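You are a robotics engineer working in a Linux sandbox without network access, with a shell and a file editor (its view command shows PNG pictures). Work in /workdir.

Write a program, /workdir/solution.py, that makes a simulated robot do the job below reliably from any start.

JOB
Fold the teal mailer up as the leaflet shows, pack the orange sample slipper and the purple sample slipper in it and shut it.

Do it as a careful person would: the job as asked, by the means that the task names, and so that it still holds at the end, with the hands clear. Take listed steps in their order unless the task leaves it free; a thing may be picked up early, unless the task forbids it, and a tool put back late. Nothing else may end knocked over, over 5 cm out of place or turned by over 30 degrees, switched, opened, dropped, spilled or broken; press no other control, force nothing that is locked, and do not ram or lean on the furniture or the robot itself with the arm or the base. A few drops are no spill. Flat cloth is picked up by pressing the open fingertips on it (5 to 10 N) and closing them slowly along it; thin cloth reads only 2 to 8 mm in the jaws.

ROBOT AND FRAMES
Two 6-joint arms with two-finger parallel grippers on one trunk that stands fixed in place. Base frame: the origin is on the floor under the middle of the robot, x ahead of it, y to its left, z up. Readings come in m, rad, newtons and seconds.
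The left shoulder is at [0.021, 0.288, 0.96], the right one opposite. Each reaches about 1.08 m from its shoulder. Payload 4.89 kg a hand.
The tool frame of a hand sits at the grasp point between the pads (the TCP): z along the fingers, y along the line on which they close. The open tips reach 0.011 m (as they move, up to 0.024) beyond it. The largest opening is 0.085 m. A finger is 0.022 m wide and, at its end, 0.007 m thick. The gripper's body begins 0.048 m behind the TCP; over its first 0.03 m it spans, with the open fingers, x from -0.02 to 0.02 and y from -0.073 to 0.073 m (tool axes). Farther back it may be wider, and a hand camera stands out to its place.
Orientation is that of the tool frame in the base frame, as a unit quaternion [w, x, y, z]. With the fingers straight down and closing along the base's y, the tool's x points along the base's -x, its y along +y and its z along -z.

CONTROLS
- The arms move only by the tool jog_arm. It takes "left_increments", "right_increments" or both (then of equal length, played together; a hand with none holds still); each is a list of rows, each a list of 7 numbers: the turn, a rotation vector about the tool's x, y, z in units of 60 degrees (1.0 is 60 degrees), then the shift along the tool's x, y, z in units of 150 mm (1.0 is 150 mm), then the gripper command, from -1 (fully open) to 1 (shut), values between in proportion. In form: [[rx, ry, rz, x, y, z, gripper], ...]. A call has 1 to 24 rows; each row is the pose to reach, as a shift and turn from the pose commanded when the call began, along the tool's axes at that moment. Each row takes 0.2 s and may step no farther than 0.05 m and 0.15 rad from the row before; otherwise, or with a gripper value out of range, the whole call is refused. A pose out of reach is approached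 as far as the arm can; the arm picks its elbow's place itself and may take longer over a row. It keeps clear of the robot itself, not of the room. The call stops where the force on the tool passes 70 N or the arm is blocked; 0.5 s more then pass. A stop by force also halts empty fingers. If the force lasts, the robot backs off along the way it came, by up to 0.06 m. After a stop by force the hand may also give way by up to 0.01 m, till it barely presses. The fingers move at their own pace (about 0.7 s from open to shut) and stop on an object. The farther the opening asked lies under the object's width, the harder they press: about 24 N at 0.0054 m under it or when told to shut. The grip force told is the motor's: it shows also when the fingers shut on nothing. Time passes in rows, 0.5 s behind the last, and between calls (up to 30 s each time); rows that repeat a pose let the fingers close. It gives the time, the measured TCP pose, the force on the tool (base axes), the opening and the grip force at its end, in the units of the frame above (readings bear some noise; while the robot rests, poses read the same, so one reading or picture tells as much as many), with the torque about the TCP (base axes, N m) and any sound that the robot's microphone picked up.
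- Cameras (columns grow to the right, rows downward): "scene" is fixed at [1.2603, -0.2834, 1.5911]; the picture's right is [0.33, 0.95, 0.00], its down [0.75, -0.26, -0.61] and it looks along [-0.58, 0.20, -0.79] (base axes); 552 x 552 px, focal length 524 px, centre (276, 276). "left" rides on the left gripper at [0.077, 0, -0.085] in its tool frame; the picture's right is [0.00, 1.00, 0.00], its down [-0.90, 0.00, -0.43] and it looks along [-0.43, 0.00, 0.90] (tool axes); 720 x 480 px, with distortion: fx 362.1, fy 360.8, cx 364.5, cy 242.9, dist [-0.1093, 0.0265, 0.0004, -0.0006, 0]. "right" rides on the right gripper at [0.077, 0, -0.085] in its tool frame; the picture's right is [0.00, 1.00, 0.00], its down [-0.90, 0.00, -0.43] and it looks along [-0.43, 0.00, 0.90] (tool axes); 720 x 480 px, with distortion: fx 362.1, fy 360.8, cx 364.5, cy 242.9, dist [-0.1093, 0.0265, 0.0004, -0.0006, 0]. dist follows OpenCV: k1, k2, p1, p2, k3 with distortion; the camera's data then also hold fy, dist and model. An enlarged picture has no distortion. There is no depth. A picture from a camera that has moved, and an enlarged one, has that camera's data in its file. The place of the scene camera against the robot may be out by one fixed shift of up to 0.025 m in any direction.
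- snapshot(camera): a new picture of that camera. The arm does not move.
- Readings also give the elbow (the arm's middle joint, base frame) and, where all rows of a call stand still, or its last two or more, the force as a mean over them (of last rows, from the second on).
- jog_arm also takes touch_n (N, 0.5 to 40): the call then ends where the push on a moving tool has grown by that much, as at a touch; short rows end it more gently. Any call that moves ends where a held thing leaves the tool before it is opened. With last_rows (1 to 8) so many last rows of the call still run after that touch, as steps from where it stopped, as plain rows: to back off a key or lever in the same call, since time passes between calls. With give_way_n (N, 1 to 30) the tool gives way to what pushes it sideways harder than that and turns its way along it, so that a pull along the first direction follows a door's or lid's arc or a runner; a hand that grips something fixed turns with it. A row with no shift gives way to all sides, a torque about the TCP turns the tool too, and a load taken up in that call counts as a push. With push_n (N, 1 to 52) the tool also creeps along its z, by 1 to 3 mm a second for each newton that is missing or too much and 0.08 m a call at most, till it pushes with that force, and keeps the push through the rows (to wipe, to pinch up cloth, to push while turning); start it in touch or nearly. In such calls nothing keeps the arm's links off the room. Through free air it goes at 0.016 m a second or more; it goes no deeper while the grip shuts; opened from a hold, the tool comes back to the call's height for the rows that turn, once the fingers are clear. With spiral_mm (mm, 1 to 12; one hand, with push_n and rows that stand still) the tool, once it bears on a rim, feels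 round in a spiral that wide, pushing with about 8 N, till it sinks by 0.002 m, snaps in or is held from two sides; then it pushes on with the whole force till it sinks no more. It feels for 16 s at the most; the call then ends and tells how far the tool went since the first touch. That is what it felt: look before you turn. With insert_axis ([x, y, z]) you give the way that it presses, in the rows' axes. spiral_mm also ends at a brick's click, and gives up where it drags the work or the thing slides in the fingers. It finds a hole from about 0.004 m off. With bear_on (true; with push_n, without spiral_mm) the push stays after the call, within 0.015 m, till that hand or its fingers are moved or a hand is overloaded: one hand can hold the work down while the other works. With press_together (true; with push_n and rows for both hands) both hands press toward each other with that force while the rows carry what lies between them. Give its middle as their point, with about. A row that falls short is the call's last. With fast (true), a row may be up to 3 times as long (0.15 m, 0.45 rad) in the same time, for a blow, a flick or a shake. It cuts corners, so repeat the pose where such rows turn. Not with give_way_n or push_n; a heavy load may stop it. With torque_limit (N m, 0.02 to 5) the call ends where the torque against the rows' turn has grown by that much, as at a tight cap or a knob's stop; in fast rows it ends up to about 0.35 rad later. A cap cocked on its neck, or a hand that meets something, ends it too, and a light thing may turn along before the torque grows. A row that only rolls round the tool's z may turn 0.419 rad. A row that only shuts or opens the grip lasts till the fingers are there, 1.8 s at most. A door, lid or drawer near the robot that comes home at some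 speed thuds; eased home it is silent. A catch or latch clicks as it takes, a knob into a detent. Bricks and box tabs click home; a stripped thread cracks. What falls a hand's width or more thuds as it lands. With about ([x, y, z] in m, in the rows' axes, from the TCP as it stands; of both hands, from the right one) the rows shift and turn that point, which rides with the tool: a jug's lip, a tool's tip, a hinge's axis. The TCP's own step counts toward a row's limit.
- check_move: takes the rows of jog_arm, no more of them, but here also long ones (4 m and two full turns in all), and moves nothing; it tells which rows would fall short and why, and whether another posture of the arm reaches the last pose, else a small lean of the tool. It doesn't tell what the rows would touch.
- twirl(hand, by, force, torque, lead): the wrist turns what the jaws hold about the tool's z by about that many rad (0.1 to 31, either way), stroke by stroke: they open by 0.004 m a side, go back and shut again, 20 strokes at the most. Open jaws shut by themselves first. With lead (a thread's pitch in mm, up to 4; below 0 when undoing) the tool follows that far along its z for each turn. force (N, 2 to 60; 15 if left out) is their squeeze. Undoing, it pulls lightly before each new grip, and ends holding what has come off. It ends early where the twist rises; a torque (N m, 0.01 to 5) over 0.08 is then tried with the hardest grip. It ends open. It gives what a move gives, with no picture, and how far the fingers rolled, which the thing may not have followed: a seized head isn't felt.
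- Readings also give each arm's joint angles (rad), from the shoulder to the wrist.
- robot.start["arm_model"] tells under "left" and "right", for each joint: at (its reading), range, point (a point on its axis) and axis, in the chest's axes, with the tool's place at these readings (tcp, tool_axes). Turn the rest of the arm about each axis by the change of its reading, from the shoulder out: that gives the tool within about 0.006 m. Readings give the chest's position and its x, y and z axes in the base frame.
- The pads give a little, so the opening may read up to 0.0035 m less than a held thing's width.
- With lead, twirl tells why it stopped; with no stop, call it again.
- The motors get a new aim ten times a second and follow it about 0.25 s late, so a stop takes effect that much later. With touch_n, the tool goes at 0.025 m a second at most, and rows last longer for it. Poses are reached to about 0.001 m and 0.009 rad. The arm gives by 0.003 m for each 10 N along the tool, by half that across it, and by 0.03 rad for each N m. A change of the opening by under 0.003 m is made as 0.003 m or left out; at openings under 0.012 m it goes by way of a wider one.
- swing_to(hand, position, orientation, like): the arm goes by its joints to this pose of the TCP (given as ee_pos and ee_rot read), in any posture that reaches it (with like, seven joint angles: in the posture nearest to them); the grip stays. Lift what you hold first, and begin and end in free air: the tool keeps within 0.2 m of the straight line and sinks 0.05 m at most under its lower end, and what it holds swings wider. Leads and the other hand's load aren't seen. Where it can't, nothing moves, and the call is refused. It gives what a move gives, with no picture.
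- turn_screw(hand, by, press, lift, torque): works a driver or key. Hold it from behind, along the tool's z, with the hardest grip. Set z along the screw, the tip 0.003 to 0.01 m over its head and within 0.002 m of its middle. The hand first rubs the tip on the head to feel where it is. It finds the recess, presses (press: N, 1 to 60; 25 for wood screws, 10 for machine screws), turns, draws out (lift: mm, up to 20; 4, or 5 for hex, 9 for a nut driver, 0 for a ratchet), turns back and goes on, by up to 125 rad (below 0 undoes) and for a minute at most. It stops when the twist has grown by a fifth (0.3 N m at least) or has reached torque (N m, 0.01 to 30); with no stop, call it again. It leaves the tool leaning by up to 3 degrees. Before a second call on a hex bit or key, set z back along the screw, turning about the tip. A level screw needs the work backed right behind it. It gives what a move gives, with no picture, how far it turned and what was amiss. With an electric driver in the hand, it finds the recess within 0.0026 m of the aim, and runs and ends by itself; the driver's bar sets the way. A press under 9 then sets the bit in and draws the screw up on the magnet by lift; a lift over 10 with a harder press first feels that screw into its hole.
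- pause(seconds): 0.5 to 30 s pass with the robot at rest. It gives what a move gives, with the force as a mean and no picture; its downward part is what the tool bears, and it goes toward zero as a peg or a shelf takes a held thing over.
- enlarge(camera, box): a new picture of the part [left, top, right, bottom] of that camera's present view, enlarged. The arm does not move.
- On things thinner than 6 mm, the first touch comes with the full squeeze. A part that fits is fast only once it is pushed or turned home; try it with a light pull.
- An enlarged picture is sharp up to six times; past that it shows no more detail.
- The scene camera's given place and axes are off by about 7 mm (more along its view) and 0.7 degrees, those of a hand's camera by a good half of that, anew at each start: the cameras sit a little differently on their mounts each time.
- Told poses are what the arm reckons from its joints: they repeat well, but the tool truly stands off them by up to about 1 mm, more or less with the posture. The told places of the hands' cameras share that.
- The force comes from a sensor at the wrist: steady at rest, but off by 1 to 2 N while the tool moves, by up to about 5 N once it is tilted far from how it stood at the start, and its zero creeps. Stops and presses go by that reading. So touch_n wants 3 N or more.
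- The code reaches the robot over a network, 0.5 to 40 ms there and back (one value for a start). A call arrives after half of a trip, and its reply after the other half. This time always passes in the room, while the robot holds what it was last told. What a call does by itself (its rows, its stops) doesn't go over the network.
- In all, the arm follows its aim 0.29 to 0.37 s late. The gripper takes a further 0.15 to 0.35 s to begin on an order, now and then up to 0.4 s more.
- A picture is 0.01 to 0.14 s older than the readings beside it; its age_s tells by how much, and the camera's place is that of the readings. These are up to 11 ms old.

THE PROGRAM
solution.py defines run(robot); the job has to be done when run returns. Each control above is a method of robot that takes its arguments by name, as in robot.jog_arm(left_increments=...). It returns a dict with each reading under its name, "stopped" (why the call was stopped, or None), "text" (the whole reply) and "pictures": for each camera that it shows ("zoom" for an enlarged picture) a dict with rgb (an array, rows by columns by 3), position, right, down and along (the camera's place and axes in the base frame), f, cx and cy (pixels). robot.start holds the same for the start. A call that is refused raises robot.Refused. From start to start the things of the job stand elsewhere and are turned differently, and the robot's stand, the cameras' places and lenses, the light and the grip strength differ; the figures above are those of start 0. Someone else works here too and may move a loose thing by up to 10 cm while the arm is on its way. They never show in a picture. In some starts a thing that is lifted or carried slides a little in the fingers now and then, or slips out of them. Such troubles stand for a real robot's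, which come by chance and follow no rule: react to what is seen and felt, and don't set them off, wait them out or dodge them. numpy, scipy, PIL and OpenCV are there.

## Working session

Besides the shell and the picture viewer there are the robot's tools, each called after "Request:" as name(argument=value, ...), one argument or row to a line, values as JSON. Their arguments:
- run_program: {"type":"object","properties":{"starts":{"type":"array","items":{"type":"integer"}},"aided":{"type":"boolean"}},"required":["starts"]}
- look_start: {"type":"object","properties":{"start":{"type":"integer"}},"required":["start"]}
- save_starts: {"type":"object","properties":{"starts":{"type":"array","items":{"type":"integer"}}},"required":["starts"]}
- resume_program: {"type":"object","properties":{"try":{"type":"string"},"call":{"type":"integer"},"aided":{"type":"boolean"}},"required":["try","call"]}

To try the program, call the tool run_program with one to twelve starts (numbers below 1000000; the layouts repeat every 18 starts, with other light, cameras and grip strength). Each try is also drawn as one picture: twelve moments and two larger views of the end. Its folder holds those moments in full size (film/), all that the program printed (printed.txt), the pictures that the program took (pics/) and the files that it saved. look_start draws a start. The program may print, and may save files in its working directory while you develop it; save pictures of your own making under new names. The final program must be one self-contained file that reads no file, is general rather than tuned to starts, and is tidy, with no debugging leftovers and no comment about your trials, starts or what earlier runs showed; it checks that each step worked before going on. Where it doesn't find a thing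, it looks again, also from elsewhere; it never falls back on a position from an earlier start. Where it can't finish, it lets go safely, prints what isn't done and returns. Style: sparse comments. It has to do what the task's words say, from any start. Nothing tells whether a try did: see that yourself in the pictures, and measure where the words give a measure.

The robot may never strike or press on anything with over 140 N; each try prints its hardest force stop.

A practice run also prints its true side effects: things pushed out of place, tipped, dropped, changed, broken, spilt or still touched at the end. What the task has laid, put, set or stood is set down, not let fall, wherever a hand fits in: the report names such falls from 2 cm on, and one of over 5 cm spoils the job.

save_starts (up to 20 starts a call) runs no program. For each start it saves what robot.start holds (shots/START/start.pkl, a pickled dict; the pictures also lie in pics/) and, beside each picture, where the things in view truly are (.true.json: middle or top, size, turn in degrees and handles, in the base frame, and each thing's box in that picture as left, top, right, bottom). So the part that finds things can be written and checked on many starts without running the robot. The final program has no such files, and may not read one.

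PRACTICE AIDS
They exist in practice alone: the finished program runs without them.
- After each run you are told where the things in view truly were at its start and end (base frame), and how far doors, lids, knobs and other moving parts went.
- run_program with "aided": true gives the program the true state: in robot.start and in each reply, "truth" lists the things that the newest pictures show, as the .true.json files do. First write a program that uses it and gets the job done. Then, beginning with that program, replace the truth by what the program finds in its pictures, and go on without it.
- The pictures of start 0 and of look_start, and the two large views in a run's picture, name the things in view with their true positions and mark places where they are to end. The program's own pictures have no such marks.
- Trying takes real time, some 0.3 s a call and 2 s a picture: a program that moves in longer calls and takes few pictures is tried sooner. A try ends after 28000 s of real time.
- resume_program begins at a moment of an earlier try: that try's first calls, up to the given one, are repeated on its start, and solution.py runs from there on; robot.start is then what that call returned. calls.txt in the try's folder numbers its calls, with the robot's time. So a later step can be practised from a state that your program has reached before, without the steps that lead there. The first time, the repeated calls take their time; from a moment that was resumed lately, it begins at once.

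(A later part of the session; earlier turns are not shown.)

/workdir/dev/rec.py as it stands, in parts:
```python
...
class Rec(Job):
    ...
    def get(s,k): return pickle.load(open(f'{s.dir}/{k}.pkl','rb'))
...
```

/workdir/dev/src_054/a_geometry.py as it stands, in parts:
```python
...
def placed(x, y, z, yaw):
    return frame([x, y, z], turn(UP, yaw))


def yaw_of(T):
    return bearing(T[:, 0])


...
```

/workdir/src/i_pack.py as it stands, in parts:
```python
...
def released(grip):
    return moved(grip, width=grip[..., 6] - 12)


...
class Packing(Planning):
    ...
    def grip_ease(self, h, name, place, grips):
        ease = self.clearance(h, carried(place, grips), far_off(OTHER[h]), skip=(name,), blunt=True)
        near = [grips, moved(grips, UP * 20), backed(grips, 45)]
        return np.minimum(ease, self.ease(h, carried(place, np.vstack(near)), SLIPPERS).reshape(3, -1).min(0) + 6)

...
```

Request:
run_program(
  starts=[41,42,39,35,36,25,33,52],
  aided=true,
)

```text
start 41: the program ran to its end; ended at 815 s after 457 calls; force stops 0; side effects: none; picture: runs/056_start41/film.png
truly, at the start (base frame, m): teal mailer middle [0.745, 0.02, 0.741], turned -24.0 degrees; orange sample slipper middle [0.413, 0.004, 0.761], turned -38.0 degrees; teal mailer inside top [0.747, 0.023, 0.743], turned -24.0 degrees; purple sample slipper middle [1.035, 0.071, 0.761], turned -174.0 degrees; mailer leaflet middle [0.748, 0.515, 0.873], turned 0.0 degrees; teal mailer front wall middle [0.705, -0.072, 0.741], turned to 0.0 degrees (shut 90.0, open 0.0); teal mailer left lid wing middle [0.721, 0.249, 0.741], turned to 0.0 degrees (shut 90.0, open 0.0); teal mailer left front ear middle [0.588, -0.02, 0.741], turned to -0.0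 degrees (shut 90.0, open 0.0); teal mailer left back ear middle [0.667, 0.161, 0.741], turned to 0.0 degrees (shut 90.0, open 0.0); teal mailer right front ear middle [0.823, -0.122, 0.741], turned to -0.0 degrees (shut 90.0, open 0.0); teal mailer left inner wall middle [0.557, 0.102, 0.741], turned to 0.0 degrees (shut 90.0, open 0.0); teal mailer left wall top middle [0.59, 0.088, 0.741], turned to 0.0 degrees (shut 90.0, open 0.0); teal mailer left outer wall middle [0.623, 0.073, 0.741], turned to 0.0 degrees (shut 90.0, open 0.0); teal mailer lid middle [0.824, 0.202, 0.741], turned to -0.0 degrees (shut 90.0, open 0.0); teal mailer tuck flap middle [0.862, 0.289, 0.741], turned to -0.0 degrees (shut 90.0, open 0.0); teal mailer right outer wall middle [0.867, -0.034, 0.741], turned to 0.0 degrees (shut 90.0, open 0.0)
truly, at the end (base frame, m): teal mailer middle [0.503, 0.001, 0.741], turned -90.0 degrees; teal mailer right wall top middle [0.503, -0.097, 0.807], turned to 87.2 degrees (shut 90.0, open 0.0); teal mailer left wall top middle [0.502, 0.099, 0.807], turned to 84.7 degrees (shut 90.0, open 0.0); teal mailer right lid wing middle [0.503, -0.088, 0.78], turned to 90.7 degrees (shut 90.0, open 0.0); teal mailer left lid wing middle [0.502, 0.09, 0.78], turned to 90.4 degrees (shut 90.0, open 0.0); teal mailer right outer wall middle [0.503, -0.1, 0.774], turned to 89.6 degrees (shut 90.0, open 0.0); teal mailer right inner wall middle [0.503, -0.093, 0.775], turned to 92.2 degrees (shut 90.0, open 0.0); teal mailer left outer wall middle [0.502, 0.102, 0.774], turned to 89.6 degrees (shut 90.0, open 0.0); teal mailer left inner wall middle [0.502, 0.095, 0.775], turned to 94.7 degrees (shut 90.0, open 0.0); teal mailer lid middle [0.503, 0.001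, 0.804], turned to 91.2 degrees (shut 90.0, open 0.0); teal mailer right back ear middle [0.54, -0.097, 0.772], turned to 89.6 degrees (shut 90.0, open 0.0); teal mailer front wall middle [0.435, 0.001, 0.774], turned to 89.4 degrees (shut 90.0, open 0.0); teal mailer tuck flap middle [0.438, 0.001, 0.773], turned to 88.3 degrees (shut 90.0, open 0.0); teal mailer back wall middle [0.57, 0.001, 0.774], turned to 90.8 degrees (shut 90.0, open 0.0)
truly, parts that move: teal mailer front wall turns from 90 (shut) to 0 (open) degrees: 0 at the start, 0 to 162.2 on the way, 89.4 at the end; teal mailer left lid wing turns from 90 (shut) to 0 (open) degrees: 0 at the start, 0 to 171.4 on the way, 90.4 at the end; teal mailer left front ear turns from 90 (shut) to 0 (open) degrees: -0 at the start, -78.9 to 169.3 on the way, 89.6 at the end; teal mailer left back ear turns from 90 (shut) to 0 (open) degrees: 0 at the start, -68.6 to 164.4 on the way, 89.6 at the end; teal mailer right front ear turns from 90 (shut) to 0 (open) degrees: -0 at the start, -78.9 to 171.6 on the way, 89.6 at the end; teal mailer left inner wall turns from 90 (shut) to 0 (open) degrees: 0 at the start, 0 to 111.5 on the way, 94.7 at the end; teal mailer left wall top turns from 90 (shut) to 0 (open) degrees: 0 at the start, 0 to 99.2 on the way, 84.7 at the end; teal mailer left outer wall turns from 90 (shut) to 0 (open) degrees: 0 at the start, 0 to 90.3 on the way, 89.6 at the end
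done

start 42: the program ran to its end; ended at 815 s after 463 calls; force stops 0; side effects: none; picture: runs/056_start42/film.png
truly, at the start (base frame, m): teal mailer middle [0.746, -0.161, 0.741], turned -43.0 degrees; orange sample slipper middle [0.459, 0.104, 0.761], turned -86.0 degrees; teal mailer inside top [0.749, -0.158, 0.743], turned -43.0 degrees; purple sample slipper middle [1.091, -0.156, 0.761], turned 99.0 degrees; teal mailer left inner wall middle [0.596, -0.022, 0.741], turned to 0.0 degrees (shut 90.0, open 0.0); teal mailer left wall top middle [0.622, -0.046, 0.741], turned to 0.0 degrees (shut 90.0, open 0.0); teal mailer left back ear middle [0.719, -0.001, 0.741], turned to 0.0 degrees (shut 90.0, open 0.0); teal mailer front wall middle [0.679, -0.234, 0.741], turned to 0.0 degrees (shut 90.0, open 0.0); teal mailer left outer wall middle [0.648, -0.07, 0.741], turned to 0.0 degrees (shut 90.0, open 0.0); teal mailer left front ear middle [0.585, -0.147, 0.741], turned to -0.0 degrees (shut 90.0, open 0.0); teal mailer left lid wing middle [0.798, 0.064, 0.741], turned to 0.0 degrees (shut 90.0, open 0.0); teal mailer right front ear middle [0.774, -0.32, 0.741], turned to -0.0 degrees (shut 90.0, open 0.0); teal mailer right outer wall middle [0.845, -0.251, 0.741], turned to 0.0 degrees (shut 90.0, open 0.0); teal mailer back wall middle [0.814, -0.087, 0.741], turned to -0.0 degrees (shut 90.0, open 0.0); teal mailer right wall top middle [0.871, -0.275, 0.741], turned to 0.0 degrees (shut 90.0, open 0.0)
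truly, at the end (base frame, m): teal mailer middle [0.522, 0.017, 0.741], turned -89.0 degrees; teal mailer right wall top middle [0.523, -0.081, 0.807], turned to 87.0 degrees (shut 90.0, open 0.0); teal mailer left wall top middle [0.521, 0.115, 0.807], turned to 85.8 degrees (shut 90.0, open 0.0); teal mailer right lid wing middle [0.523, -0.072, 0.78], turned to 90.9 degrees (shut 90.0, open 0.0); teal mailer left lid wing middle [0.521, 0.106, 0.78], turned to 91.1 degrees (shut 90.0, open 0.0); teal mailer right outer wall middle [0.523, -0.084, 0.774], turned to 89.6 degrees (shut 90.0, open 0.0); teal mailer right inner wall middle [0.523, -0.077, 0.775], turned to 92.3 degrees (shut 90.0, open 0.0); teal mailer left outer wall middle [0.521, 0.118, 0.774], turned to 89.6 degrees (shut 90.0, open 0.0); teal mailer left inner wall middle [0.521, 0.111, 0.775], turned to 93.5 degrees (shut 90.0, open 0.0); teal mailer lid middle [0.523, 0.017, 0.804], turned to 91.0 degrees (shut 90.0, open 0.0); teal mailer front wall middle [0.454, 0.016, 0.774], turned to 89.3 degrees (shut 90.0, open 0.0); teal mailer tuck flap middle [0.457, 0.016, 0.773], turned to 88.6 degrees (shut 90.0, open 0.0); teal mailer back wall middle [0.589, 0.018, 0.774], turned to 91.0 degrees (shut 90.0, open 0.0)
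truly, parts that move: teal mailer left inner wall turns from 90 (shut) to 0 (open) degrees: 0 at the start, 0 to 110.3 on the way, 93.5 at the end; teal mailer left wall top turns from 90 (shut) to 0 (open) degrees: 0 at the start, 0 to 99.2 on the way, 85.8 at the end; teal mailer left back ear turns from 90 (shut) to 0 (open) degrees: 0 at the start, -67.5 to 168.6 on the way, 89.6 at the end; teal mailer front wall turns from 90 (shut) to 0 (open) degrees: 0 at the start, 0 to 162 on the way, 89.3 at the end; teal mailer left outer wall turns from 90 (shut) to 0 (open) degrees: 0 at the start, -0.1 to 90.4 on the way, 89.6 at the end; teal mailer left front ear turns from 90 (shut) to 0 (open) degrees: -0 at the start, -78.9 to 167.6 on the way, 89.6 at the end; teal mailer left lid wing turns from 90 (shut) to 0 (open) degrees: 0 at the start, 0 to 172 on the way, 91.1 at the end; teal mailer right front ear turns from 90 (shut) to 0 (open) degrees: -0 at the start, -78.9 to 170.3 on the way, 89.6 at the end
done

start 39: the program ran to its end; ended at 823 s after 477 calls; force stops 0; side effects: none; picture: runs/056_start39/film.png
truly, at the start (base frame, m): teal mailer middle [0.785, 0.005, 0.741], turned 67.0 degrees; orange sample slipper middle [0.351, -0.039, 0.761], turned -25.0 degrees; teal mailer inside top [0.782, 0.006, 0.743], turned 67.0 degrees; purple sample slipper middle [1.021, 0.041, 0.761], turned -147.0 degrees; mailer leaflet middle [0.714, 0.454, 0.873], turned 2.0 degrees; teal mailer right lid wing middle [0.644, 0.187, 0.741], turned to 0.0 degrees (shut 90.0, open 0.0); teal mailer right back ear middle [0.743, 0.161, 0.741], turned to 0.0 degrees (shut 90.0, open 0.0); teal mailer right inner wall middle [0.864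, 0.194, 0.741], turned to 0.0 degrees (shut 90.0, open 0.0); teal mailer right wall top middle [0.85, 0.161, 0.741], turned to 0.0 degrees (shut 90.0, open 0.0); teal mailer right outer wall middle [0.836, 0.128, 0.741], turned to 0.0 degrees (shut 90.0, open 0.0); teal mailer lid middle [0.602, 0.081, 0.741], turned to 0.0 degrees (shut 90.0, open 0.0); teal mailer back wall middle [0.693, 0.043, 0.741], turned to -0.0 degrees (shut 90.0, open 0.0); teal mailer tuck flap middle [0.514, 0.117, 0.741], turned to -0.0 degrees (shut 90.0, open 0.0); teal mailer left inner wall middle [0.707, -0.184, 0.741], turned to -0.0 degrees (shut 90.0, open 0.0); teal mailer left wall top middle [0.72, -0.152, 0.741], turned to -0.0 degrees (shut 90.0, open 0.0); teal mailer left outer wall middle [0.734, -0.119, 0.741], turned to -0.0 degrees (shut 90.0, open 0.0)
truly, at the end (base frame, m): teal mailer middle [0.457, -0.005, 0.741], turned -89.0 degrees; teal mailer right wall top middle [0.458, -0.103, 0.807], turned to 87.2 degrees (shut 90.0, open 0.0); teal mailer left wall top middle [0.455, 0.093, 0.807], turned to 86.5 degrees (shut 90.0, open 0.0); teal mailer right lid wing middle [0.458, -0.094, 0.78], turned to 90.8 degrees (shut 90.0, open 0.0); teal mailer left lid wing middle [0.455, 0.084, 0.78], turned to 91.1 degrees (shut 90.0, open 0.0); teal mailer right outer wall middle [0.458, -0.106, 0.774], turned to 89.6 degrees (shut 90.0, open 0.0); teal mailer left outer wall middle [0.455, 0.096, 0.774], turned to 89.6 degrees (shut 90.0, open 0.0); teal mailer right inner wall middle [0.458, -0.099, 0.775], turned to 92.1 degrees (shut 90.0, open 0.0); teal mailer left inner wall middle [0.455, 0.089, 0.775], turned to 92.8 degrees (shut 90.0, open 0.0); teal mailer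 lid middle [0.457, -0.005, 0.804], turned to 91.1 degrees (shut 90.0, open 0.0); teal mailer front wall middle [0.389, -0.006, 0.774], turned to 89.3 degrees (shut 90.0, open 0.0); teal mailer tuck flap middle [0.392, -0.006, 0.773], turned to 88.5 degrees (shut 90.0, open 0.0); teal mailer back wall middle [0.524, -0.004, 0.774], turned to 90.9 degrees (shut 90.0, open 0.0)
truly, parts that move: teal mailer right lid wing turns from 90 (shut) to 0 (open) degrees: 0 at the start, 0 to 172 on the way, 90.8 at the end; teal mailer right back ear turns from 90 (shut) to 0 (open) degrees: 0 at the start, -69.8 to 164.5 on the way, 89.6 at the end; teal mailer right inner wall turns from 90 (shut) to 0 (open) degrees: 0 at the start, -0.4 to 109.1 on the way, 92.1 at the end; teal mailer right wall top turns from 90 (shut) to 0 (open) degrees: 0 at the start, -0.1 to 99.3 on the way, 87.2 at the end; teal mailer right outer wall turns from 90 (shut) to 0 (open) degrees: 0 at the start, 0 to 90.4 on the way, 89.6 at the end; teal mailer lid turns from 90 (shut) to 0 (open) degrees: 0 at the start, -10.8 to 91.1 on the way, 91.1 at the end; teal mailer back wall turns from 90 (shut) to 0 (open) degrees: -0 at the start, -0 to 161.2 on the way, 90.9 at the end; teal mailer tuck flap turns from 90 (shut) to 0 (open) degrees: -0 at the start, -0 to 108.3 on the way, 88.5 at the end
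packing the slippers: the slipper has been moved
done

start 35: the program ran to its end; ended at 827 s after 471 calls; force stops 0; side effects: none; picture: runs/056_start35/film.png
truly, at the start (base frame, m): teal mailer middle [0.802, -0.006, 0.741], turned 41.0 degrees; orange sample slipper middle [0.399, -0.01, 0.761], turned -145.0 degrees; teal mailer inside top [0.799, -0.003, 0.743], turned 41.0 degrees; purple sample slipper middle [1.039, -0.03, 0.761], turned -7.0 degrees; teal mailer left inner wall middle [0.647, -0.14, 0.741], turned to 0.0 degrees (shut 90.0, open 0.0); teal mailer left wall top middle [0.673, -0.117, 0.741], turned to 0.0 degrees (shut 90.0, open 0.0); teal mailer tuck flap middle [0.61, 0.216, 0.741], turned to -0.0 degrees (shut 90.0, open 0.0); teal mailer left outer wall middle [0.701, -0.093, 0.741], turned to 0.0 degrees (shut 90.0, open 0.0); mailer leaflet middle [0.719, 0.472, 0.873], turned 1.0 degrees; teal mailer left front ear middle [0.769, -0.164, 0.741], turned to -0.0 degrees (shut 90.0, open 0.0); teal mailer left back ear middle [0.64, -0.015, 0.741], turned to 0.0 degrees (shut 90.0, open 0.0); teal mailer lid middle [0.672, 0.144, 0.741], turned to 0.0 degrees (shut 90.0, open 0.0); teal mailer right lid wing middle [0.757, 0.22, 0.741], turned to 0.0 degrees (shut 90.0, open 0.0); teal mailer left lid wing middle [0.585, 0.071, 0.741], turned to 0.0 degrees (shut 90.0, open 0.0); teal mailer back wall middle [0.736, 0.07, 0.741], turned to -0.0 degrees (shut 90.0, open 0.0); teal mailer right back ear middle [0.834, 0.152, 0.741], turned to 0.0 degrees (shut 90.0, open 0.0)
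truly, at the end (base frame, m): teal mailer middle [0.469, 0.002, 0.741], turned -89.0 degrees; teal mailer right wall top middle [0.47, -0.096, 0.807], turned to 85.9 degrees (shut 90.0, open 0.0); teal mailer left wall top middle [0.468, 0.099, 0.807], turned to 85.1 degrees (shut 90.0, open 0.0); teal mailer right lid wing middle [0.47, -0.088, 0.78], turned to 90.4 degrees (shut 90.0, open 0.0); teal mailer left lid wing middle [0.468, 0.091, 0.78], turned to 90.4 degrees (shut 90.0, open 0.0); teal mailer right outer wall middle [0.47, -0.099, 0.774], turned to 89.6 degrees (shut 90.0, open 0.0); teal mailer left outer wall middle [0.468, 0.103, 0.774], turned to 89.6 degrees (shut 90.0, open 0.0); teal mailer right inner wall middle [0.47, -0.092, 0.775], turned to 93.4 degrees (shut 90.0, open 0.0); teal mailer left inner wall middle [0.469, 0.096, 0.775], turned to 94.3 degrees (shut 90.0, open 0.0); teal mailer lid middle [0.47, 0.002, 0.804], turned to 91.0 degrees (shut 90.0, open 0.0); teal mailer right back ear middle [0.507, -0.095, 0.772], turned to 89.6 degrees (shut 90.0, open 0.0); teal mailer front wall middle [0.402, 0.001, 0.774], turned to 89.3 degrees (shut 90.0, open 0.0); teal mailer tuck flap middle [0.405, 0.001, 0.773], turned to 88.6 degrees (shut 90.0, open 0.0); teal mailer back wall middle [0.536, 0.002, 0.774], turned to 91.0 degrees (shut 90.0, open 0.0)
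truly, parts that move: teal mailer left inner wall turns from 90 (shut) to 0 (open) degrees: 0 at the start, 0 to 112.5 on the way, 94.3 at the end; teal mailer left wall top turns from 90 (shut) to 0 (open) degrees: 0 at the start, 0 to 98.4 on the way, 85.1 at the end; teal mailer tuck flap turns from 90 (shut) to 0 (open) degrees: -0 at the start, -0 to 106.4 on the way, 88.6 at the end; teal mailer left outer wall turns from 90 (shut) to 0 (open) degrees: 0 at the start, -0.1 to 90.4 on the way, 89.6 at the end; teal mailer left front ear turns from 90 (shut) to 0 (open) degrees: -0 at the start, -78.9 to 169.2 on the way, 89.6 at the end; teal mailer left back ear turns from 90 (shut) to 0 (open) degrees: 0 at the start, -71 to 167.3 on the way, 89.6 at the end; teal mailer lid turns from 90 (shut) to 0 (open) degrees: 0 at the start, -11.4 to 91 on the way, 91 at the end; teal mailer right lid wing turns from 90 (shut) to 0 (open) degrees: 0 at the start, 0 to 171.5 on the way, 90.4 at the end
done

start 36: the program ran to its end; ended at 912 s after 525 calls; force stops 0; side effects: none; picture: runs/056_start36/film.png
truly, at the start (base frame, m): teal mailer middle [0.65, -0.1, 0.741], turned -15.0 degrees; orange sample slipper middle [0.401, 0.082, 0.761], turned -14.0 degrees; teal mailer inside top [0.651, -0.096, 0.743], turned -15.0 degrees; purple sample slipper middle [1.005, -0.209, 0.761], turned -27.0 degrees; teal mailer front wall middle [0.624, -0.196, 0.741], turned to 0.0 degrees (shut 90.0, open 0.0); teal mailer left front ear middle [0.501, -0.162, 0.741], turned to -0.0 degrees (shut 90.0, open 0.0); teal mailer right front ear middle [0.748, -0.228, 0.741], turned to -0.0 degrees (shut 90.0, open 0.0); mailer leaflet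 middle [0.7, 0.367, 0.873], turned -6.0 degrees; teal mailer left lid wing middle [0.592, 0.123, 0.741], turned to 0.0 degrees (shut 90.0, open 0.0); teal mailer left outer wall middle [0.521, -0.065, 0.741], turned to 0.0 degrees (shut 90.0, open 0.0); teal mailer left back ear middle [0.552, 0.029, 0.741], turned to 0.0 degrees (shut 90.0, open 0.0); teal mailer right outer wall middle [0.779, -0.134, 0.741], turned to 0.0 degrees (shut 90.0, open 0.0); teal mailer left wall top middle [0.486, -0.056, 0.741], turned to 0.0 degrees (shut 90.0, open 0.0); teal mailer tuck flap middle [0.726, 0.184, 0.741], turned to -0.0 degrees (shut 90.0, open 0.0); teal mailer lid middle [0.701, 0.092, 0.741], turned to -0.0 degrees (shut 90.0, open 0.0); teal mailer right wall top middle [0.814, -0.143, 0.741], turned to 0.0 degrees (shut 90.0, open 0.0)
truly, at the end (base frame, m): teal mailer middle [0.463, -0.084, 0.741], turned -106.0 degrees; teal mailer right wall top middle [0.436, -0.178, 0.807], turned to 87.3 degrees (shut 90.0, open 0.0); teal mailer left wall top middle [0.489, 0.01, 0.807], turned to 87.2 degrees (shut 90.0, open 0.0); teal mailer right lid wing middle [0.439, -0.17, 0.78], turned to 91.0 degrees (shut 90.0, open 0.0); teal mailer right outer wall middle [0.436, -0.181, 0.774], turned to 89.6 degrees (shut 90.0, open 0.0); teal mailer right inner wall middle [0.437, -0.174, 0.775], turned to 92.1 degrees (shut 90.0, open 0.0); teal mailer left lid wing middle [0.487, 0.003, 0.78], turned to 89.1 degrees (shut 90.0, open 0.0); teal mailer lid middle [0.463, -0.084, 0.804], turned to 91.0 degrees (shut 90.0, open 0.0); teal mailer left outer wall middle [0.49, 0.013, 0.774], turned to 89.6 degrees (shut 90.0, open 0.0); teal mailer left inner wall middle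 [0.488, 0.006, 0.775], turned to 92.2 degrees (shut 90.0, open 0.0); teal mailer front wall middle [0.397, -0.066, 0.774], turned to 89.3 degrees (shut 90.0, open 0.0); teal mailer tuck flap middle [0.4, -0.066, 0.773], turned to 88.6 degrees (shut 90.0, open 0.0); teal mailer back wall middle [0.527, -0.102, 0.774], turned to 91.0 degrees (shut 90.0, open 0.0)
truly, parts that move: teal mailer front wall turns from 90 (shut) to 0 (open) degrees: 0 at the start, 0 to 162.1 on the way, 89.3 at the end; teal mailer left front ear turns from 90 (shut) to 0 (open) degrees: -0 at the start, -78.9 to 168.5 on the way, 89.6 at the end; teal mailer right front ear turns from 90 (shut) to 0 (open) degrees: -0 at the start, -78.9 to 168.4 on the way, 89.6 at the end; teal mailer left lid wing turns from 90 (shut) to 0 (open) degrees: 0 at the start, -0.2 to 168 on the way, 89.1 at the end; teal mailer left outer wall turns from 90 (shut) to 0 (open) degrees: 0 at the start, -0.1 to 90.4 on the way, 89.6 at the end; teal mailer left back ear turns from 90 (shut) to 0 (open) degrees: 0 at the start, -68.2 to 166.6 on the way, 89.6 at the end; teal mailer right outer wall turns from 90 (shut) to 0 (open) degrees: 0 at the start, 0 to 90.4 on the way, 89.6 at the end; teal mailer left wall top turns from 90 (shut) to 0 (open) degrees: 0 at the start, 0 to 98.5 on the way, 87.2 at the end
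packing the slippers: a move was stopped (stopped in row 23 (right hand): the held thing left the tool; the commanded pose is now the measured one)
packing the slippers: a move was stopped (stopped in row 6 (left hand): the held thing left the tool; the commanded pose is now the measured one)
packing the slippers: a move was stopped (stopped in row 6 (right hand): the held thing left the tool; the commanded pose is now the measured one)
done

start 25: the program ran to its end; ended at 913 s after 548 calls; force stops 0; side effects: none; picture: runs/056_start25/film.png
truly, at the start (base frame, m): teal mailer middle [0.805, 0.007, 0.741], turned 46.0 degrees; orange sample slipper middle [0.405, 0.052, 0.761], turned -176.0 degrees; teal mailer inside top [0.802, 0.01, 0.743], turned 46.0 degrees; purple sample slipper middle [1.013, -0.065, 0.761], turned -48.0 degrees; mailer leaflet middle [0.68, 0.409, 0.873], turned -8.0 degrees; teal mailer right lid wing middle [0.739, 0.228, 0.741], turned to 0.0 degrees (shut 90.0, open 0.0); teal mailer tuck flap middle [0.593, 0.21, 0.741], turned to -0.0 degrees (shut 90.0, open 0.0); teal mailer lid middle [0.662, 0.144, 0.741], turned to 0.0 degrees (shut 90.0, open 0.0); teal mailer right back ear middle [0.822, 0.168, 0.741], turned to 0.0 degrees (shut 90.0, open 0.0); teal mailer back wall middle [0.733, 0.076, 0.741], turned to -0.0 degrees (shut 90.0, open 0.0); teal mailer left inner wall middle [0.664, -0.141, 0.741], turned to 0.0 degrees (shut 90.0, open 0.0); teal mailer right wall top middle [0.922, 0.13, 0.741], turned to 0.0 degrees (shut 90.0, open 0.0); teal mailer right inner wall middle [0.946, 0.155, 0.741], turned to 0.0 degrees (shut 90.0, open 0.0); teal mailer right outer wall middle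 [0.897, 0.104, 0.741], turned to 0.0 degrees (shut 90.0, open 0.0); teal mailer left wall top middle [0.688, -0.115, 0.741], turned to 0.0 degrees (shut 90.0, open 0.0); teal mailer left lid wing middle [0.582, 0.063, 0.741], turned to 0.0 degrees (shut 90.0, open 0.0)
truly, at the end (base frame, m): teal mailer middle [0.416, 0.001, 0.741], turned -90.0 degrees; orange sample slipper middle [0.324, 0.347, 0.761], turned -5.0 degrees; teal mailer inside top [0.42, 0.001, 0.743], turned -90.0 degrees; purple sample slipper middle [1.013, -0.065, 0.761], turned -48.0 degrees; teal mailer tuck flap middle [0.478, 0.001, 0.967], turned to 1.1 degrees (shut 90.0, open 0.0); teal mailer right lid wing middle [0.481, -0.113, 0.874], turned to 0.7 degrees (shut 90.0, open 0.0); teal mailer left lid wing middle [0.481, 0.115, 0.874], turned to 0.2 degrees (shut 90.0, open 0.0); teal mailer left wall top middle [0.416, 0.099, 0.807], turned to 85.0 degrees (shut 90.0, open 0.0); teal mailer lid middle [0.481, 0.001, 0.872], turned to 1.0 degrees (shut 90.0, open 0.0); teal mailer right wall top middle [0.416, -0.097, 0.807], turned to 87.7 degrees (shut 90.0, open 0.0); teal mailer left outer wall middle [0.416, 0.102, 0.774], turned to 89.6 degrees (shut 90.0, open 0.0); teal mailer right outer wall middle [0.416, -0.1, 0.774], turned to 89.6 degrees (shut 90.0, open 0.0); teal mailer left inner wall middle [0.416, 0.095, 0.775], turned to 94.3 degrees (shut 90.0, open 0.0); teal mailer right inner wall middle [0.416, -0.093, 0.775], turned to 91.7 degrees (shut 90.0, open 0.0); teal mailer front wall middle [0.349, 0.001, 0.774], turned to 89.8 degrees (shut 90.0, open 0.0); teal mailer back wall middle [0.483, 0.001, 0.774], turned to 90.7 degrees (shut 90.0, open 0.0)
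truly, parts that move: teal mailer right lid wing turns from 90 (shut) to 0 (open) degrees: 0 at the start, 0 to 12 on the way, 0.7 at the end; teal mailer tuck flap turns from 90 (shut) to 0 (open) degrees: -0 at the start, -0 to 1.7 on the way, 1.1 at the end; teal mailer lid turns from 90 (shut) to 0 (open) degrees: 0 at the start, -11.8 to 34.9 on the way, 1 at the end; teal mailer right back ear turns from 90 (shut) to 0 (open) degrees: 0 at the start, -69.2 to 167.5 on the way, 89.6 at the end; teal mailer back wall turns from 90 (shut) to 0 (open) degrees: -0 at the start, -0 to 161.3 on the way, 90.7 at the end; teal mailer left inner wall turns from 90 (shut) to 0 (open) degrees: 0 at the start, 0 to 110.7 on the way, 94.3 at the end; teal mailer right wall top turns from 90 (shut) to 0 (open) degrees: 0 at the start, 0 to 99.1 on the way, 87.7 at the end; teal mailer right inner wall turns from 90 (shut) to 0 (open) degrees: 0 at the start, 0 to 110.7 on the way, 91.7 at the end
folding the front wall: the slipper has been moved
['packing the slippers']

start 33: the program ran to its end; ended at 859 s after 496 calls; force stops 0; side effects: none; picture: runs/056_start33/film.png
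truly, at the start (base frame, m): teal mailer middle [0.729, 0.195, 0.741], turned 35.0 degrees; orange sample slipper middle [0.405, 0.159, 0.761], turned 123.0 degrees; teal mailer inside top [0.727, 0.198, 0.743], turned 35.0 degrees; purple sample slipper middle [1.037, 0.318, 0.761], turned -74.0 degrees; mailer leaflet middle [0.652, 0.613, 0.873], turned 4.0 degrees; teal mailer tuck flap middle [0.561, 0.435, 0.741], turned to -0.0 degrees (shut 90.0, open 0.0); teal mailer left inner wall middle [0.562, 0.077, 0.741], turned to 0.0 degrees (shut 90.0, open 0.0); teal mailer left front ear middle [0.681, 0.041, 0.741], turned to -0.0 degrees (shut 90.0, open 0.0); teal mailer left wall top middle [0.591, 0.098, 0.741], turned to 0.0 degrees (shut 90.0, open 0.0); teal mailer lid middle [0.615, 0.357, 0.741], turned to -0.0 degrees (shut 90.0, open 0.0); teal mailer left outer wall middle [0.62, 0.118, 0.741], turned to 0.0 degrees (shut 90.0, open 0.0); teal mailer right lid wing middle [0.708, 0.424, 0.741], turned to 0.0 degrees (shut 90.0, open 0.0); teal mailer left lid wing middle [0.521, 0.293, 0.741], turned to 0.0 degrees (shut 90.0, open 0.0); teal mailer left back ear middle [0.568, 0.202, 0.741], turned to 0.0 degrees (shut 90.0, open 0.0); teal mailer back wall middle [0.672, 0.277, 0.741], turned to -0.0 degrees (shut 90.0, open 0.0); teal mailer right back ear middle [0.777, 0.349, 0.741], turned to 0.0 degrees (shut 90.0, open 0.0)
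truly, at the end (base frame, m): teal mailer middle [0.478, 0.109, 0.741], turned -89.0 degrees; teal mailer right wall top middle [0.481, 0.011, 0.807], turned to 85.1 degrees (shut 90.0, open 0.0); teal mailer left wall top middle [0.476, 0.207, 0.807], turned to 89.7 degrees (shut 90.0, open 0.0); teal mailer right lid wing middle [0.48, 0.019, 0.78], turned to 89.1 degrees (shut 90.0, open 0.0); teal mailer left lid wing middle [0.476, 0.198, 0.78], turned to 90.4 degrees (shut 90.0, open 0.0); teal mailer left outer wall middle [0.476, 0.21, 0.774], turned to 89.6 degrees (shut 90.0, open 0.0); teal mailer right outer wall middle [0.481, 0.008, 0.774], turned to 89.6 degrees (shut 90.0, open 0.0); teal mailer right inner wall middle [0.48, 0.015, 0.775], turned to 94.3 degrees (shut 90.0, open 0.0); teal mailer left inner wall middle [0.476, 0.203, 0.775], turned to 89.7 degrees (shut 90.0, open 0.0); teal mailer lid middle [0.479, 0.109, 0.804], turned to 91.2 degrees (shut 90.0, open 0.0); teal mailer right back ear middle [0.517, 0.012, 0.772], turned to 89.6 degrees (shut 90.0, open 0.0); teal mailer front wall middle [0.411, 0.107, 0.774], turned to 89.4 degrees (shut 90.0, open 0.0); teal mailer tuck flap middle [0.414, 0.107, 0.773], turned to 88.4 degrees (shut 90.0, open 0.0); teal mailer back wall middle [0.545, 0.11, 0.774], turned to 90.8 degrees (shut 90.0, open 0.0)
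truly, parts that move: teal mailer tuck flap turns from 90 (shut) to 0 (open) degrees: -0 at the start, -0 to 108.8 on the way, 88.4 at the end; teal mailer left inner wall turns from 90 (shut) to 0 (open) degrees: 0 at the start, 0 to 107.4 on the way, 89.7 at the end; teal mailer left front ear turns from 90 (shut) to 0 (open) degrees: -0 at the start, -78.9 to 167 on the way, 89.6 at the end; teal mailer left wall top turns from 90 (shut) to 0 (open) degrees: 0 at the start, 0 to 99 on the way, 89.7 at the end; teal mailer lid turns from 90 (shut) to 0 (open) degrees: -0 at the start, -13.2 to 91.2 on the way, 91.2 at the end; teal mailer left outer wall turns from 90 (shut) to 0 (open) degrees: 0 at the start, -0.1 to 90.4 on the way, 89.6 at the end; teal mailer right lid wing turns from 90 (shut) to 0 (open) degrees: 0 at the start, 0 to 168.7 on the way, 89.1 at the end; teal mailer left lid wing turns from 90 (shut) to 0 (open) degrees: 0 at the start, 0 to 172 on the way, 90.4 at the end
packing the slippers: a move was stopped (stopped in row 12 (left hand): the held thing left the tool; the commanded pose is now the measured one)
done

start 52: the program ran to its end; ended at 780 s after 437 calls; force stops 0; side effects: none; picture: runs/056_start52/film.png
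truly, at the start (base frame, m): teal mailer middle [0.693, -0.048, 0.741], turned 56.0 degrees; orange sample slipper middle [0.363, 0.027, 0.761], turned -125.0 degrees; teal mailer inside top [0.69, -0.046, 0.743], turned 56.0 degrees; purple sample slipper middle [0.947, -0.03, 0.761], turned -10.0 degrees; teal mailer right lid wing middle [0.592, 0.158, 0.741], turned to 0.0 degrees (shut 90.0, open 0.0); mailer leaflet middle [0.765, 0.386, 0.873], turned -3.0 degrees; teal mailer left inner wall middle [0.578, -0.218, 0.741], turned to 0.0 degrees (shut 90.0, open 0.0); teal mailer left wall top middle [0.598, -0.188, 0.741], turned to 0.0 degrees (shut 90.0, open 0.0); teal mailer tuck flap middle [0.451, 0.117, 0.741], turned to 0.0 degrees (shut 90.0, open 0.0); teal mailer left outer wall middle [0.618, -0.159, 0.741], turned to 0.0 degrees (shut 90.0, open 0.0); teal mailer lid middle [0.529, 0.063, 0.741], turned to -0.0 degrees (shut 90.0, open 0.0); teal mailer right back ear middle [0.684, 0.113, 0.741], turned to 0.0 degrees (shut 90.0, open 0.0); teal mailer left back ear middle [0.54, -0.099, 0.741], turned to 0.0 degrees (shut 90.0, open 0.0); teal mailer left front ear middle [0.703, -0.21, 0.741], turned to -0.0 degrees (shut 90.0, open 0.0); teal mailer back wall middle [0.61, 0.008, 0.741], turned to -0.0 degrees (shut 90.0, open 0.0); teal mailer left lid wing middle [0.464, -0.03, 0.741], turned to 0.0 degrees (shut 90.0, open 0.0)
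truly, at the end (base frame, m): teal mailer middle [0.483, -0.03, 0.741], turned -91.0 degrees; teal mailer left wall top middle [0.484, 0.067, 0.807], turned to 85.1 degrees (shut 90.0, open 0.0); teal mailer right wall top middle [0.482, -0.128, 0.807], turned to 86.1 degrees (shut 90.0, open 0.0); teal mailer left lid wing middle [0.484, 0.06, 0.78], turned to 89.1 degrees (shut 90.0, open 0.0); teal mailer right lid wing middle [0.482, -0.12, 0.78], turned to 90.3 degrees (shut 90.0, open 0.0); teal mailer left outer wall middle [0.484, 0.071, 0.774], turned to 89.6 degrees (shut 90.0, open 0.0); teal mailer left inner wall middle [0.484, 0.064, 0.775], turned to 94.2 degrees (shut 90.0, open 0.0); teal mailer right outer wall middle [0.482, -0.131, 0.774], turned to 89.6 degrees (shut 90.0, open 0.0); teal mailer right inner wall middle [0.482, -0.124, 0.775], turned to 93.3 degrees (shut 90.0, open 0.0); teal mailer lid middle [0.484, -0.03, 0.804], turned to 91.0 degrees (shut 90.0, open 0.0); teal mailer front wall middle [0.415, -0.03, 0.774], turned to 89.3 degrees (shut 90.0, open 0.0); teal mailer tuck flap middle [0.418, -0.03, 0.773], turned to 88.6 degrees (shut 90.0, open 0.0); teal mailer back wall middle [0.55, -0.031, 0.774], turned to 91.0 degrees (shut 90.0, open 0.0)
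truly, parts that move: teal mailer right lid wing turns from 90 (shut) to 0 (open) degrees: 0 at the start, 0 to 171.5 on the way, 90.3 at the end; teal mailer left inner wall turns from 90 (shut) to 0 (open) degrees: 0 at the start, 0 to 111.9 on the way, 94.2 at the end; teal mailer left wall top turns from 90 (shut) to 0 (open) degrees: 0 at the start, 0 to 98.7 on the way, 85.1 at the end; teal mailer tuck flap turns from 90 (shut) to 0 (open) degrees: 0 at the start, 0 to 108.2 on the way, 88.6 at the end; teal mailer left outer wall turns from 90 (shut) to 0 (open) degrees: 0 at the start, 0 to 90.4 on the way, 89.6 at the end; teal mailer lid turns from 90 (shut) to 0 (open) degrees: -0 at the start, -11.2 to 91 on the way, 91 at the end; teal mailer right back ear turns from 90 (shut) to 0 (open) degrees: 0 at the start, -68.5 to 164.8 on the way, 89.6 at the end; teal mailer left back ear turns from 90 (shut) to 0 (open) degrees: 0 at the start, -68.5 to 165.9 on the way, 89.6 at the end
done
```

```bash
cd /workdir; grep -E 'STEP pack|^take |TROUBLE|MOVED (ora|pur)' runs/056_start25/log.txt | cut -c1-130 | tail -60 | awk '!/MOVED/ || NR%3==0' | head -50
```

```text
STEP packing the slippers at call 344
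take orange left [31.   0.  17.8  8.  -5.  90.  64. ]
   MOVED orange sample slipper [323. 348. 780.  -6.] -> [323. 348. 762.  -6.] tilt 2
STEP packing the slippers at call 361
take orange left [31.   0.  17.8  8.  -5.  90.  64. ]
   MOVED orange sample slipper [325. 344. 763.  -5.] -> [325. 344. 781.  -5.] tilt 2
STEP packing the slippers at call 378
take orange left [31.   0.  17.8  8.  -5.  90.  64. ]
   MOVED orange sample slipper [322. 340. 782.  -9.] -> [321. 340. 763.  -9.] tilt 2
STEP packing the slippers at call 395
take orange left [31.   0.  17.8  8.  -5.  90.  64. ]
   MOVED orange sample slipper [321. 341. 763.  -9.] -> [325. 349. 761.  -7.] tilt 0
STEP packing the slippers at call 412
take orange left [31.   0.  17.8  8.  -5.  90.  64. ]
   MOVED orange sample slipper [324. 344. 763.  -8.] -> [325. 344. 781.  -8.] tilt 2
STEP packing the slippers at call 429
take orange left [31.   0.  17.8  8.  -5.  90.  64. ]
   MOVED orange sample slipper [322. 340. 782.  -8.] -> [322. 340. 763.  -8.] tilt 2
STEP packing the slippers at call 446
take orange left [31.   0.  17.8  8.  -5.  90.  64. ]
   MOVED orange sample slipper [320. 341. 763.  -9.] -> [324. 348. 761.  -5.] tilt 0
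STEP packing the slippers at call 463
take orange left [ 31.    0.   18.6   8.  -10.   90.   64. ]
   MOVED orange sample slipper [323. 344. 763.  -7.] -> [323. 344. 781.  -7.] tilt 2
STEP packing the slippers at call 480
take orange left [31.   0.  17.8  8.  -5.  90.  64. ]
   MOVED orange sample slipper [323. 339. 783.  -8.] -> [322. 339. 763.  -8.] tilt 2
STEP packing the slippers at call 497
take orange left [31.   0.  17.8  8.  -5.  90.  64. ]
   MOVED orange sample slipper [322. 340. 763.  -8.] -> [324. 348. 761.  -5.] tilt 0
STEP packing the slippers at call 514
take orange left [31.   0.  17.8  8.  -5.  90.  64. ]
   MOVED orange sample slipper [323. 342. 763.  -8.] -> [323. 343. 781.  -7.] tilt 2
STEP packing the slippers at call 531
take orange left [31.   0.  17.8  8.  -5.  90.  64. ]
   MOVED orange sample slipper [321. 340. 783.  -9.] -> [321. 340. 763.  -9.] tilt 2
```

```bash
cd /workdir && for s in 41 42 39 35 36 25 33 52; do echo "== $s: $(grep STEP runs/056_start$s/log.txt | sed 's/STEP //; s/ at call.*//; s/folding the //; s/ the .*//' | uniq -c | awk '$1>1' | tr -s ' ' | tr '\n' ';') $(tail -1 runs/056_start$s/log.txt)"; python3 dev/sides.py 56 $s 2>/dev/null | grep -E '^left|^right' | cut -c1-100; done
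```

```text
== 41:  2 front wall; 3 packing; DONE [] cpu 42
left214|x79 z61 w57 f-2 T76 I12 F88 B90|x84 w45 f1 T99 I48 F88 B90|x88 w29 f2 T99 I60|x90 w24 f2 T91
right268|x78 z61 w57 f-1 T75 I12 F88 B90|x82 w45 f-2 T99 I47 F88 B90|x88 w30 f1 T99 I59|x90 w25 f4 T
== 42:  3 front wall; 3 packing; DONE [] cpu 39
left224|x78 z61 w58 f-0 T73 I13 F88 B91|x83 w45 f1 T99 I46 F88 B91|x88 w28 f-2 T99 I60|x90 w24 f-2 T
right277|x79 z60 w56 f1 T76 I11 F88 B91|x83 w47 f-1 T99 I47 F88 B91|x88 w30 f-0 T99 I60|x90 w25 f1 T
== 39:  3 front wall; 4 packing; DONE [] cpu 35
left228|x80 z61 w56 f-1 T75 I12 F88 B91|x85 w45 f2 T98 I50 F88 B91|x88 w30 f2 T98 I60|x90 w25 f4 T94
right281|x78 z60 w56 f-1 T76 I12 F88 B91|x83 w47 f-1 T99 I47 F88 B91|x87 w29 f-3 T99 I60|x89 w26 f-2
== 35:  3 front wall; 3 packing; DONE [] cpu 35
left230|x79 z62 w57 f0 T74 I11 F87 B91|x83 w47 f1 T98 I48 F87 B91|x87 w29 f2 T98 I61|x90 w23 f1 T88 
right282|x78 z61 w57 f1 T75 I12 F88 B91|x84 w45 f-1 T99 I48 F88 B91|x87 w30 f-2 T99 I59|x90 w25 f1 T
== 36:  2 front wall; 7 packing; DONE [] cpu 38
left211|x79 z61 w57 f-0 T75 I12 F90 B91|x84 w46 f2 T98 I50 F90 B91|x88 w29 f3 T98 I61|x90 w24 f2 T88
right264|x79 z62 w57 f3 T74 I12 F90 B91|x84 w46 f-1 T98 I48 F90 B91|x87 w30 f-1 T98 I60|x90 w25 f0 T
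== 25:  4 front wall; 12 packing; UNDONE ['packing the slippers'] cpu 44
left240|x79 z62 w57 f-1 T74 I12 F90 B91|x83 w45 f0 T99 I48 F90 B91|x87 w30 f2 T99 I60|x90 w24 f2 T92
right292|x78 z61 w57 f-0 T75 I12 F90 B91|x83 w46 f-0 T99 I47 F90 B91|x87 w30 f2 T99 I59|x90 w25 f3 T
== 33:  3 front wall; 4 packing; DONE [] cpu 53
left241|x79 z60 w57 f-1 T77 I12 F89 B91|x84 w46 f1 T99 I48 F89 B91|x88 z12 w29 f1 T99 I61|x91 w23 f-
right293|x78 z61 w57 f1 T74 I12 F88 B91|x83 w47 f-1 T99 I48 F88 B91|x87 w29 f-1 T98 I60|x90 w24 f2 T
== 52:  2 front wall; 2 packing; DONE [] cpu 32
left213|x78 z62 w57 f-1 T74 I12 F88 B91|x83 w45 f1 T99 I49 F88 B91|x87 w29 f2 T99 I60|x90 w24 f-1 T8
right266|x78 z61 w56 f1 T75 I12 F88 B91|x83 w44 f-1 T99 I48 F88 B91|x88 w28 f3 T99 I60|x90 w23 f4 T8
```

```bash
cd /workdir && for s in 41 42 39 35 36 25 33 52; do grep -A25 'STEP standing' runs/056_start$s/log.txt | grep -E 'view<|LOOK' | tail -2 | grep -oE ' (F|B|Lid)[=:][-0-9/]+' | tr '\n' ' '; echo; done; grep -E '^LOOK' runs/056_start25/log.txt | cut -c1-60 | head -16; cat dev/rec.py | head -30
```

```text
 F:90  B:92  F=88  B=91 
 F=88  B=91  F=88  B=91 
 F=88  B=92  F=88  B=92 
 F=87  B=92  F=87  B=92 
 F=90  B=91  F=90  B=91 
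 F=90  B=91  F=90  B=91 
 F=89  B=92  F=89  B=92 
 F=88  B=91  F=88  B=91 
LOOK2 (806,7,740.0,46) err [ 0.9 -0.3] -0.0 sup 0.99/614 x2 
LOOK4 (806,7,740.0,46) err [ 0.8 -0.3] -0.0 sup 0.98/612 lW:
LOOK6 (806,7,740.0,46) err [ 0.8 -0.3] -0.0 sup 0.99/612 lW:
LOOK8 (759,-41,740.0,46) err [ 0.4 -0.3] -0.2 sup 0.99/633 l
LOOK10 (760,-41,740.0,46) err [ 1.1 -0.2] 0.0 sup 0.97/694 F
LOOK11 (419,-1,740.0,-90) err [-0.2  1.6] -0.3 sup 0.98/743 
LOOK13 (419,-1,740.0,-90) err [-0.5  1.1] -0.1 sup 0.94/738 
LOOK15 (420,-0,740.0,-90) err [-1.1  2.2] -0.2 sup 0.91/717 
LOOK17 (420,-0,740.0,-90) err [-1.1  1.8] 0.1 sup 0.85/734 F
LOOK19 (419,0,740.0,-90) err [-1.   1.2] 0.1 sup 0.94/721 F:
LOOK21 (419,0,740.0,-90) err [-1.   1.3] 0.0 sup 0.95/747 F:
LOOK23 (419,1,740.0,-90) err [-0.7  2.1] -0.3 sup 0.91/699 F
LOOK25 (419,2,740.0,-90) err [-1.1  3. ] -0.1 sup 0.91/652 F
LOOK27 (419,2,740.0,-90) err [-1.  3.] -0.1 sup 0.91/647 F:9
LOOK29 (419,2,740.0,-90) err [-1.  3.] -0.1 sup 0.92/650 F:9
LOOK31 (419,2,740.0,-90) err [-1.  3.] -0.1 sup 0.92/646 F:9
# rec.py RUN START K...: pictures of recorded looks -> pics/t.png ; Rec(run,start).at(k) -> views
from data import *
class Rec(Job):
    def __init__(s,run,start):
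        s.dir=sorted(glob.glob(f'/workdir/data/{int(run):03d}_start{start}')+glob.glob(f'/workdir/data/{int(run):03d}_start{start}_*'))[-1]
        class R: Refused=KeyError
        R.start=pickle.load(open(s.dir+'/start.pkl','rb')); super().__init__(R); s.count=len(glob.glob(s.dir+'/*.pkl'))-1
    def call(s,name,**k):
        s.reading=s.shot['reading']; p=picture(s.shot); s.rgb=p['rgb']; return {'pictures':{s.shot['camera']:p}}
    def get(s,k): return pickle.load(open(f'{s.dir}/{k}.pkl','rb'))
    def at(s,k):
        D=s.D=s.get(k); out=[]; s.T={}
        for n,c in s.cameras.items(): c.seat=D['seats'][n]
        s.world.__dict__.update(copy.deepcopy(D['before'] or D['after'])); s.aim=D['aim']
        for s.shot in D['shots']: out.append(s.view(s.shot['camera'])); out[-1].rgb=s.rgb; s.T.update(s.shot['truth'])
        return s.masked(out)
if __name__=='__main__':
    r=Rec(*sys.argv[1:3]); ims=[]
    for k in sys.argv[3:]:
        for v in r.at(k):
            im=v.rgb.copy(); cv2.drawContours(im,cv2.findContours((v.layers['clear']>.5).astype(np.uint8),cv2.RETR_LIST,1)[0],-1,(255,255,0),2); ims.append(im)
    sheet(ims,3,480)
```

```bash
cd /workdir/dev && cat > t12.py <<'EOF'
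from rec import *
r=Rec(56,25); D=r.get(29); r.world.__dict__.update(D['after']); r.aim=D['aim']; W=r.world
print(W.box[:3,3],W.corner[:2,3],yaw_of(W.corner),[(n,T[:3,3],yaw_of(T)) for n,T in W.slippers.items()])
G=r.GRIPS[(r.GRIPS[:,6]==64)&(abs(r.GRIPS[:,4])<45)]
for h in HANDS:
  for cam in (90,270):
    g=G[G[:,5]==cam]; print(h,cam,'lean',g[:,4].astype(int))
    print('   take',r.grip_ease(h,'orange',W.slippers['orange'],g).round().astype(int))
    for x,y in SLOTS:
      for yaw in (0,180):
        print('   ',y,yaw,r.grip_ease(h,'orange',W.box@placed(-x*cos(yaw),y,3.5,yaw),released(g)).round().astype(int))
EOF
python3 t12.py
```

```text
[419.   2. 740.] [ 226.  -179.9] -5.250000000000001 [('orange', array([326.6, 347.1, 740. ]), np.float64(83.60408440973835)), ('purple', array([1013.2,  -65.5,  740.9]), np.float64(42.81126614607528))]
left 90 lean [-40 -35 -30 -25 -20 -15 -10  -5   0   5  10  15  20  25  30  35  40]
   take [  -9   -1    8   17   27   27   27   13  -14  -41  -68  -96 -124 -141 -135 -140 -153]
    32 0 [ -2   6  -5 -18 -23 -11 -13  -6 -18 -37 -43 -37 -27 -18 -19 -18 -13]
    32 180 [-12 -13  -9 -18 -27 -37 -43 -37 -18 -19 -12  -2   8  11  10   8   6]
    -29 0 [ -9  -7  -4  -1   2   6   7  -4 -14 -24 -19 -21 -35 -38 -38 -38 -42]
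    -29 180 [-42 -38 -38 -38 -35 -21  -1   6   6   6   6   6   2  -1  -4  -7  -9]
left 270 lean [-40 -35 -30 -25 -20 -15 -10  -5   0   5  10  15  20  25  30  35  40]
   take [ -32  -27  -22  -16   -8    0    8   13  -14  -41  -68  -96 -124 -141 -135 -140 -153]
    32 0 [  7   8  10  11   8  -2 -12 -19 -18 -37 -43 -37 -27 -18  -9 -13 -12]
    32 180 [-13 -18 -19 -18 -27 -37 -43 -37 -18  -6 -13 -11 -23 -18  -5   6  -2]
    -29 0 [ -9  -7  -4  -1   2   6   7   7   7   7  -1 -21 -35 -38 -38 -38 -42]
    -29 180 [-42 -38 -38 -38 -35 -21 -19 -24 -14  -4   6   6   2  -1  -4  -7  -9]
right 90 lean [-40 -35 -30 -25 -20 -15 -10  -5   0   5  10  15  20  25  30  35  40]
   take [ -34  -24  -14   -5   -6  -12  -20  -33  -45  -58  -71  -83  -95 -107 -114 -111 -103]
    32 0 [ -2   6  -5 -18 -23 -11 -13  -6 -18 -37 -43 -37 -27 -18 -19 -18 -13]
    32 180 [-12 -13  -9 -18 -27 -37 -43 -37 -18 -19 -12  -2   8  11  10   8   6]
    -29 0 [ -9  -7  -4  -1   2   6   7  -4 -14 -24 -19 -21 -35 -38 -38 -38 -42]
    -29 180 [-42 -38 -38 -38 -35 -21  -1   6   6   6   6   6   2  -1  -4  -7  -9]
right 270 lean [-40 -35 -30 -25 -20 -15 -10  -5   0   5  10  15  20  25  30  35  40]
   take [ -34  -27  -22  -16   -8   -8  -20  -33  -45  -58  -71  -83  -95 -107 -114 -111 -103]
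    32 0 [  7   8  10  11   8  -2 -12 -19 -18 -37 -43 -37 -27 -18  -9 -13 -12]
    32 180 [-13 -18 -19 -18 -27 -37 -43 -37 -18  -6 -13 -11 -23 -18  -5   6  -2]
    -29 0 [ -9  -7  -4  -1   2   6   7   7   7   7  -1 -21 -35 -38 -38 -38 -42]
    -29 180 [-42 -38 -38 -38 -35 -21 -19 -24 -14  -4   6   6   2  -1  -4  -7  -9]
```

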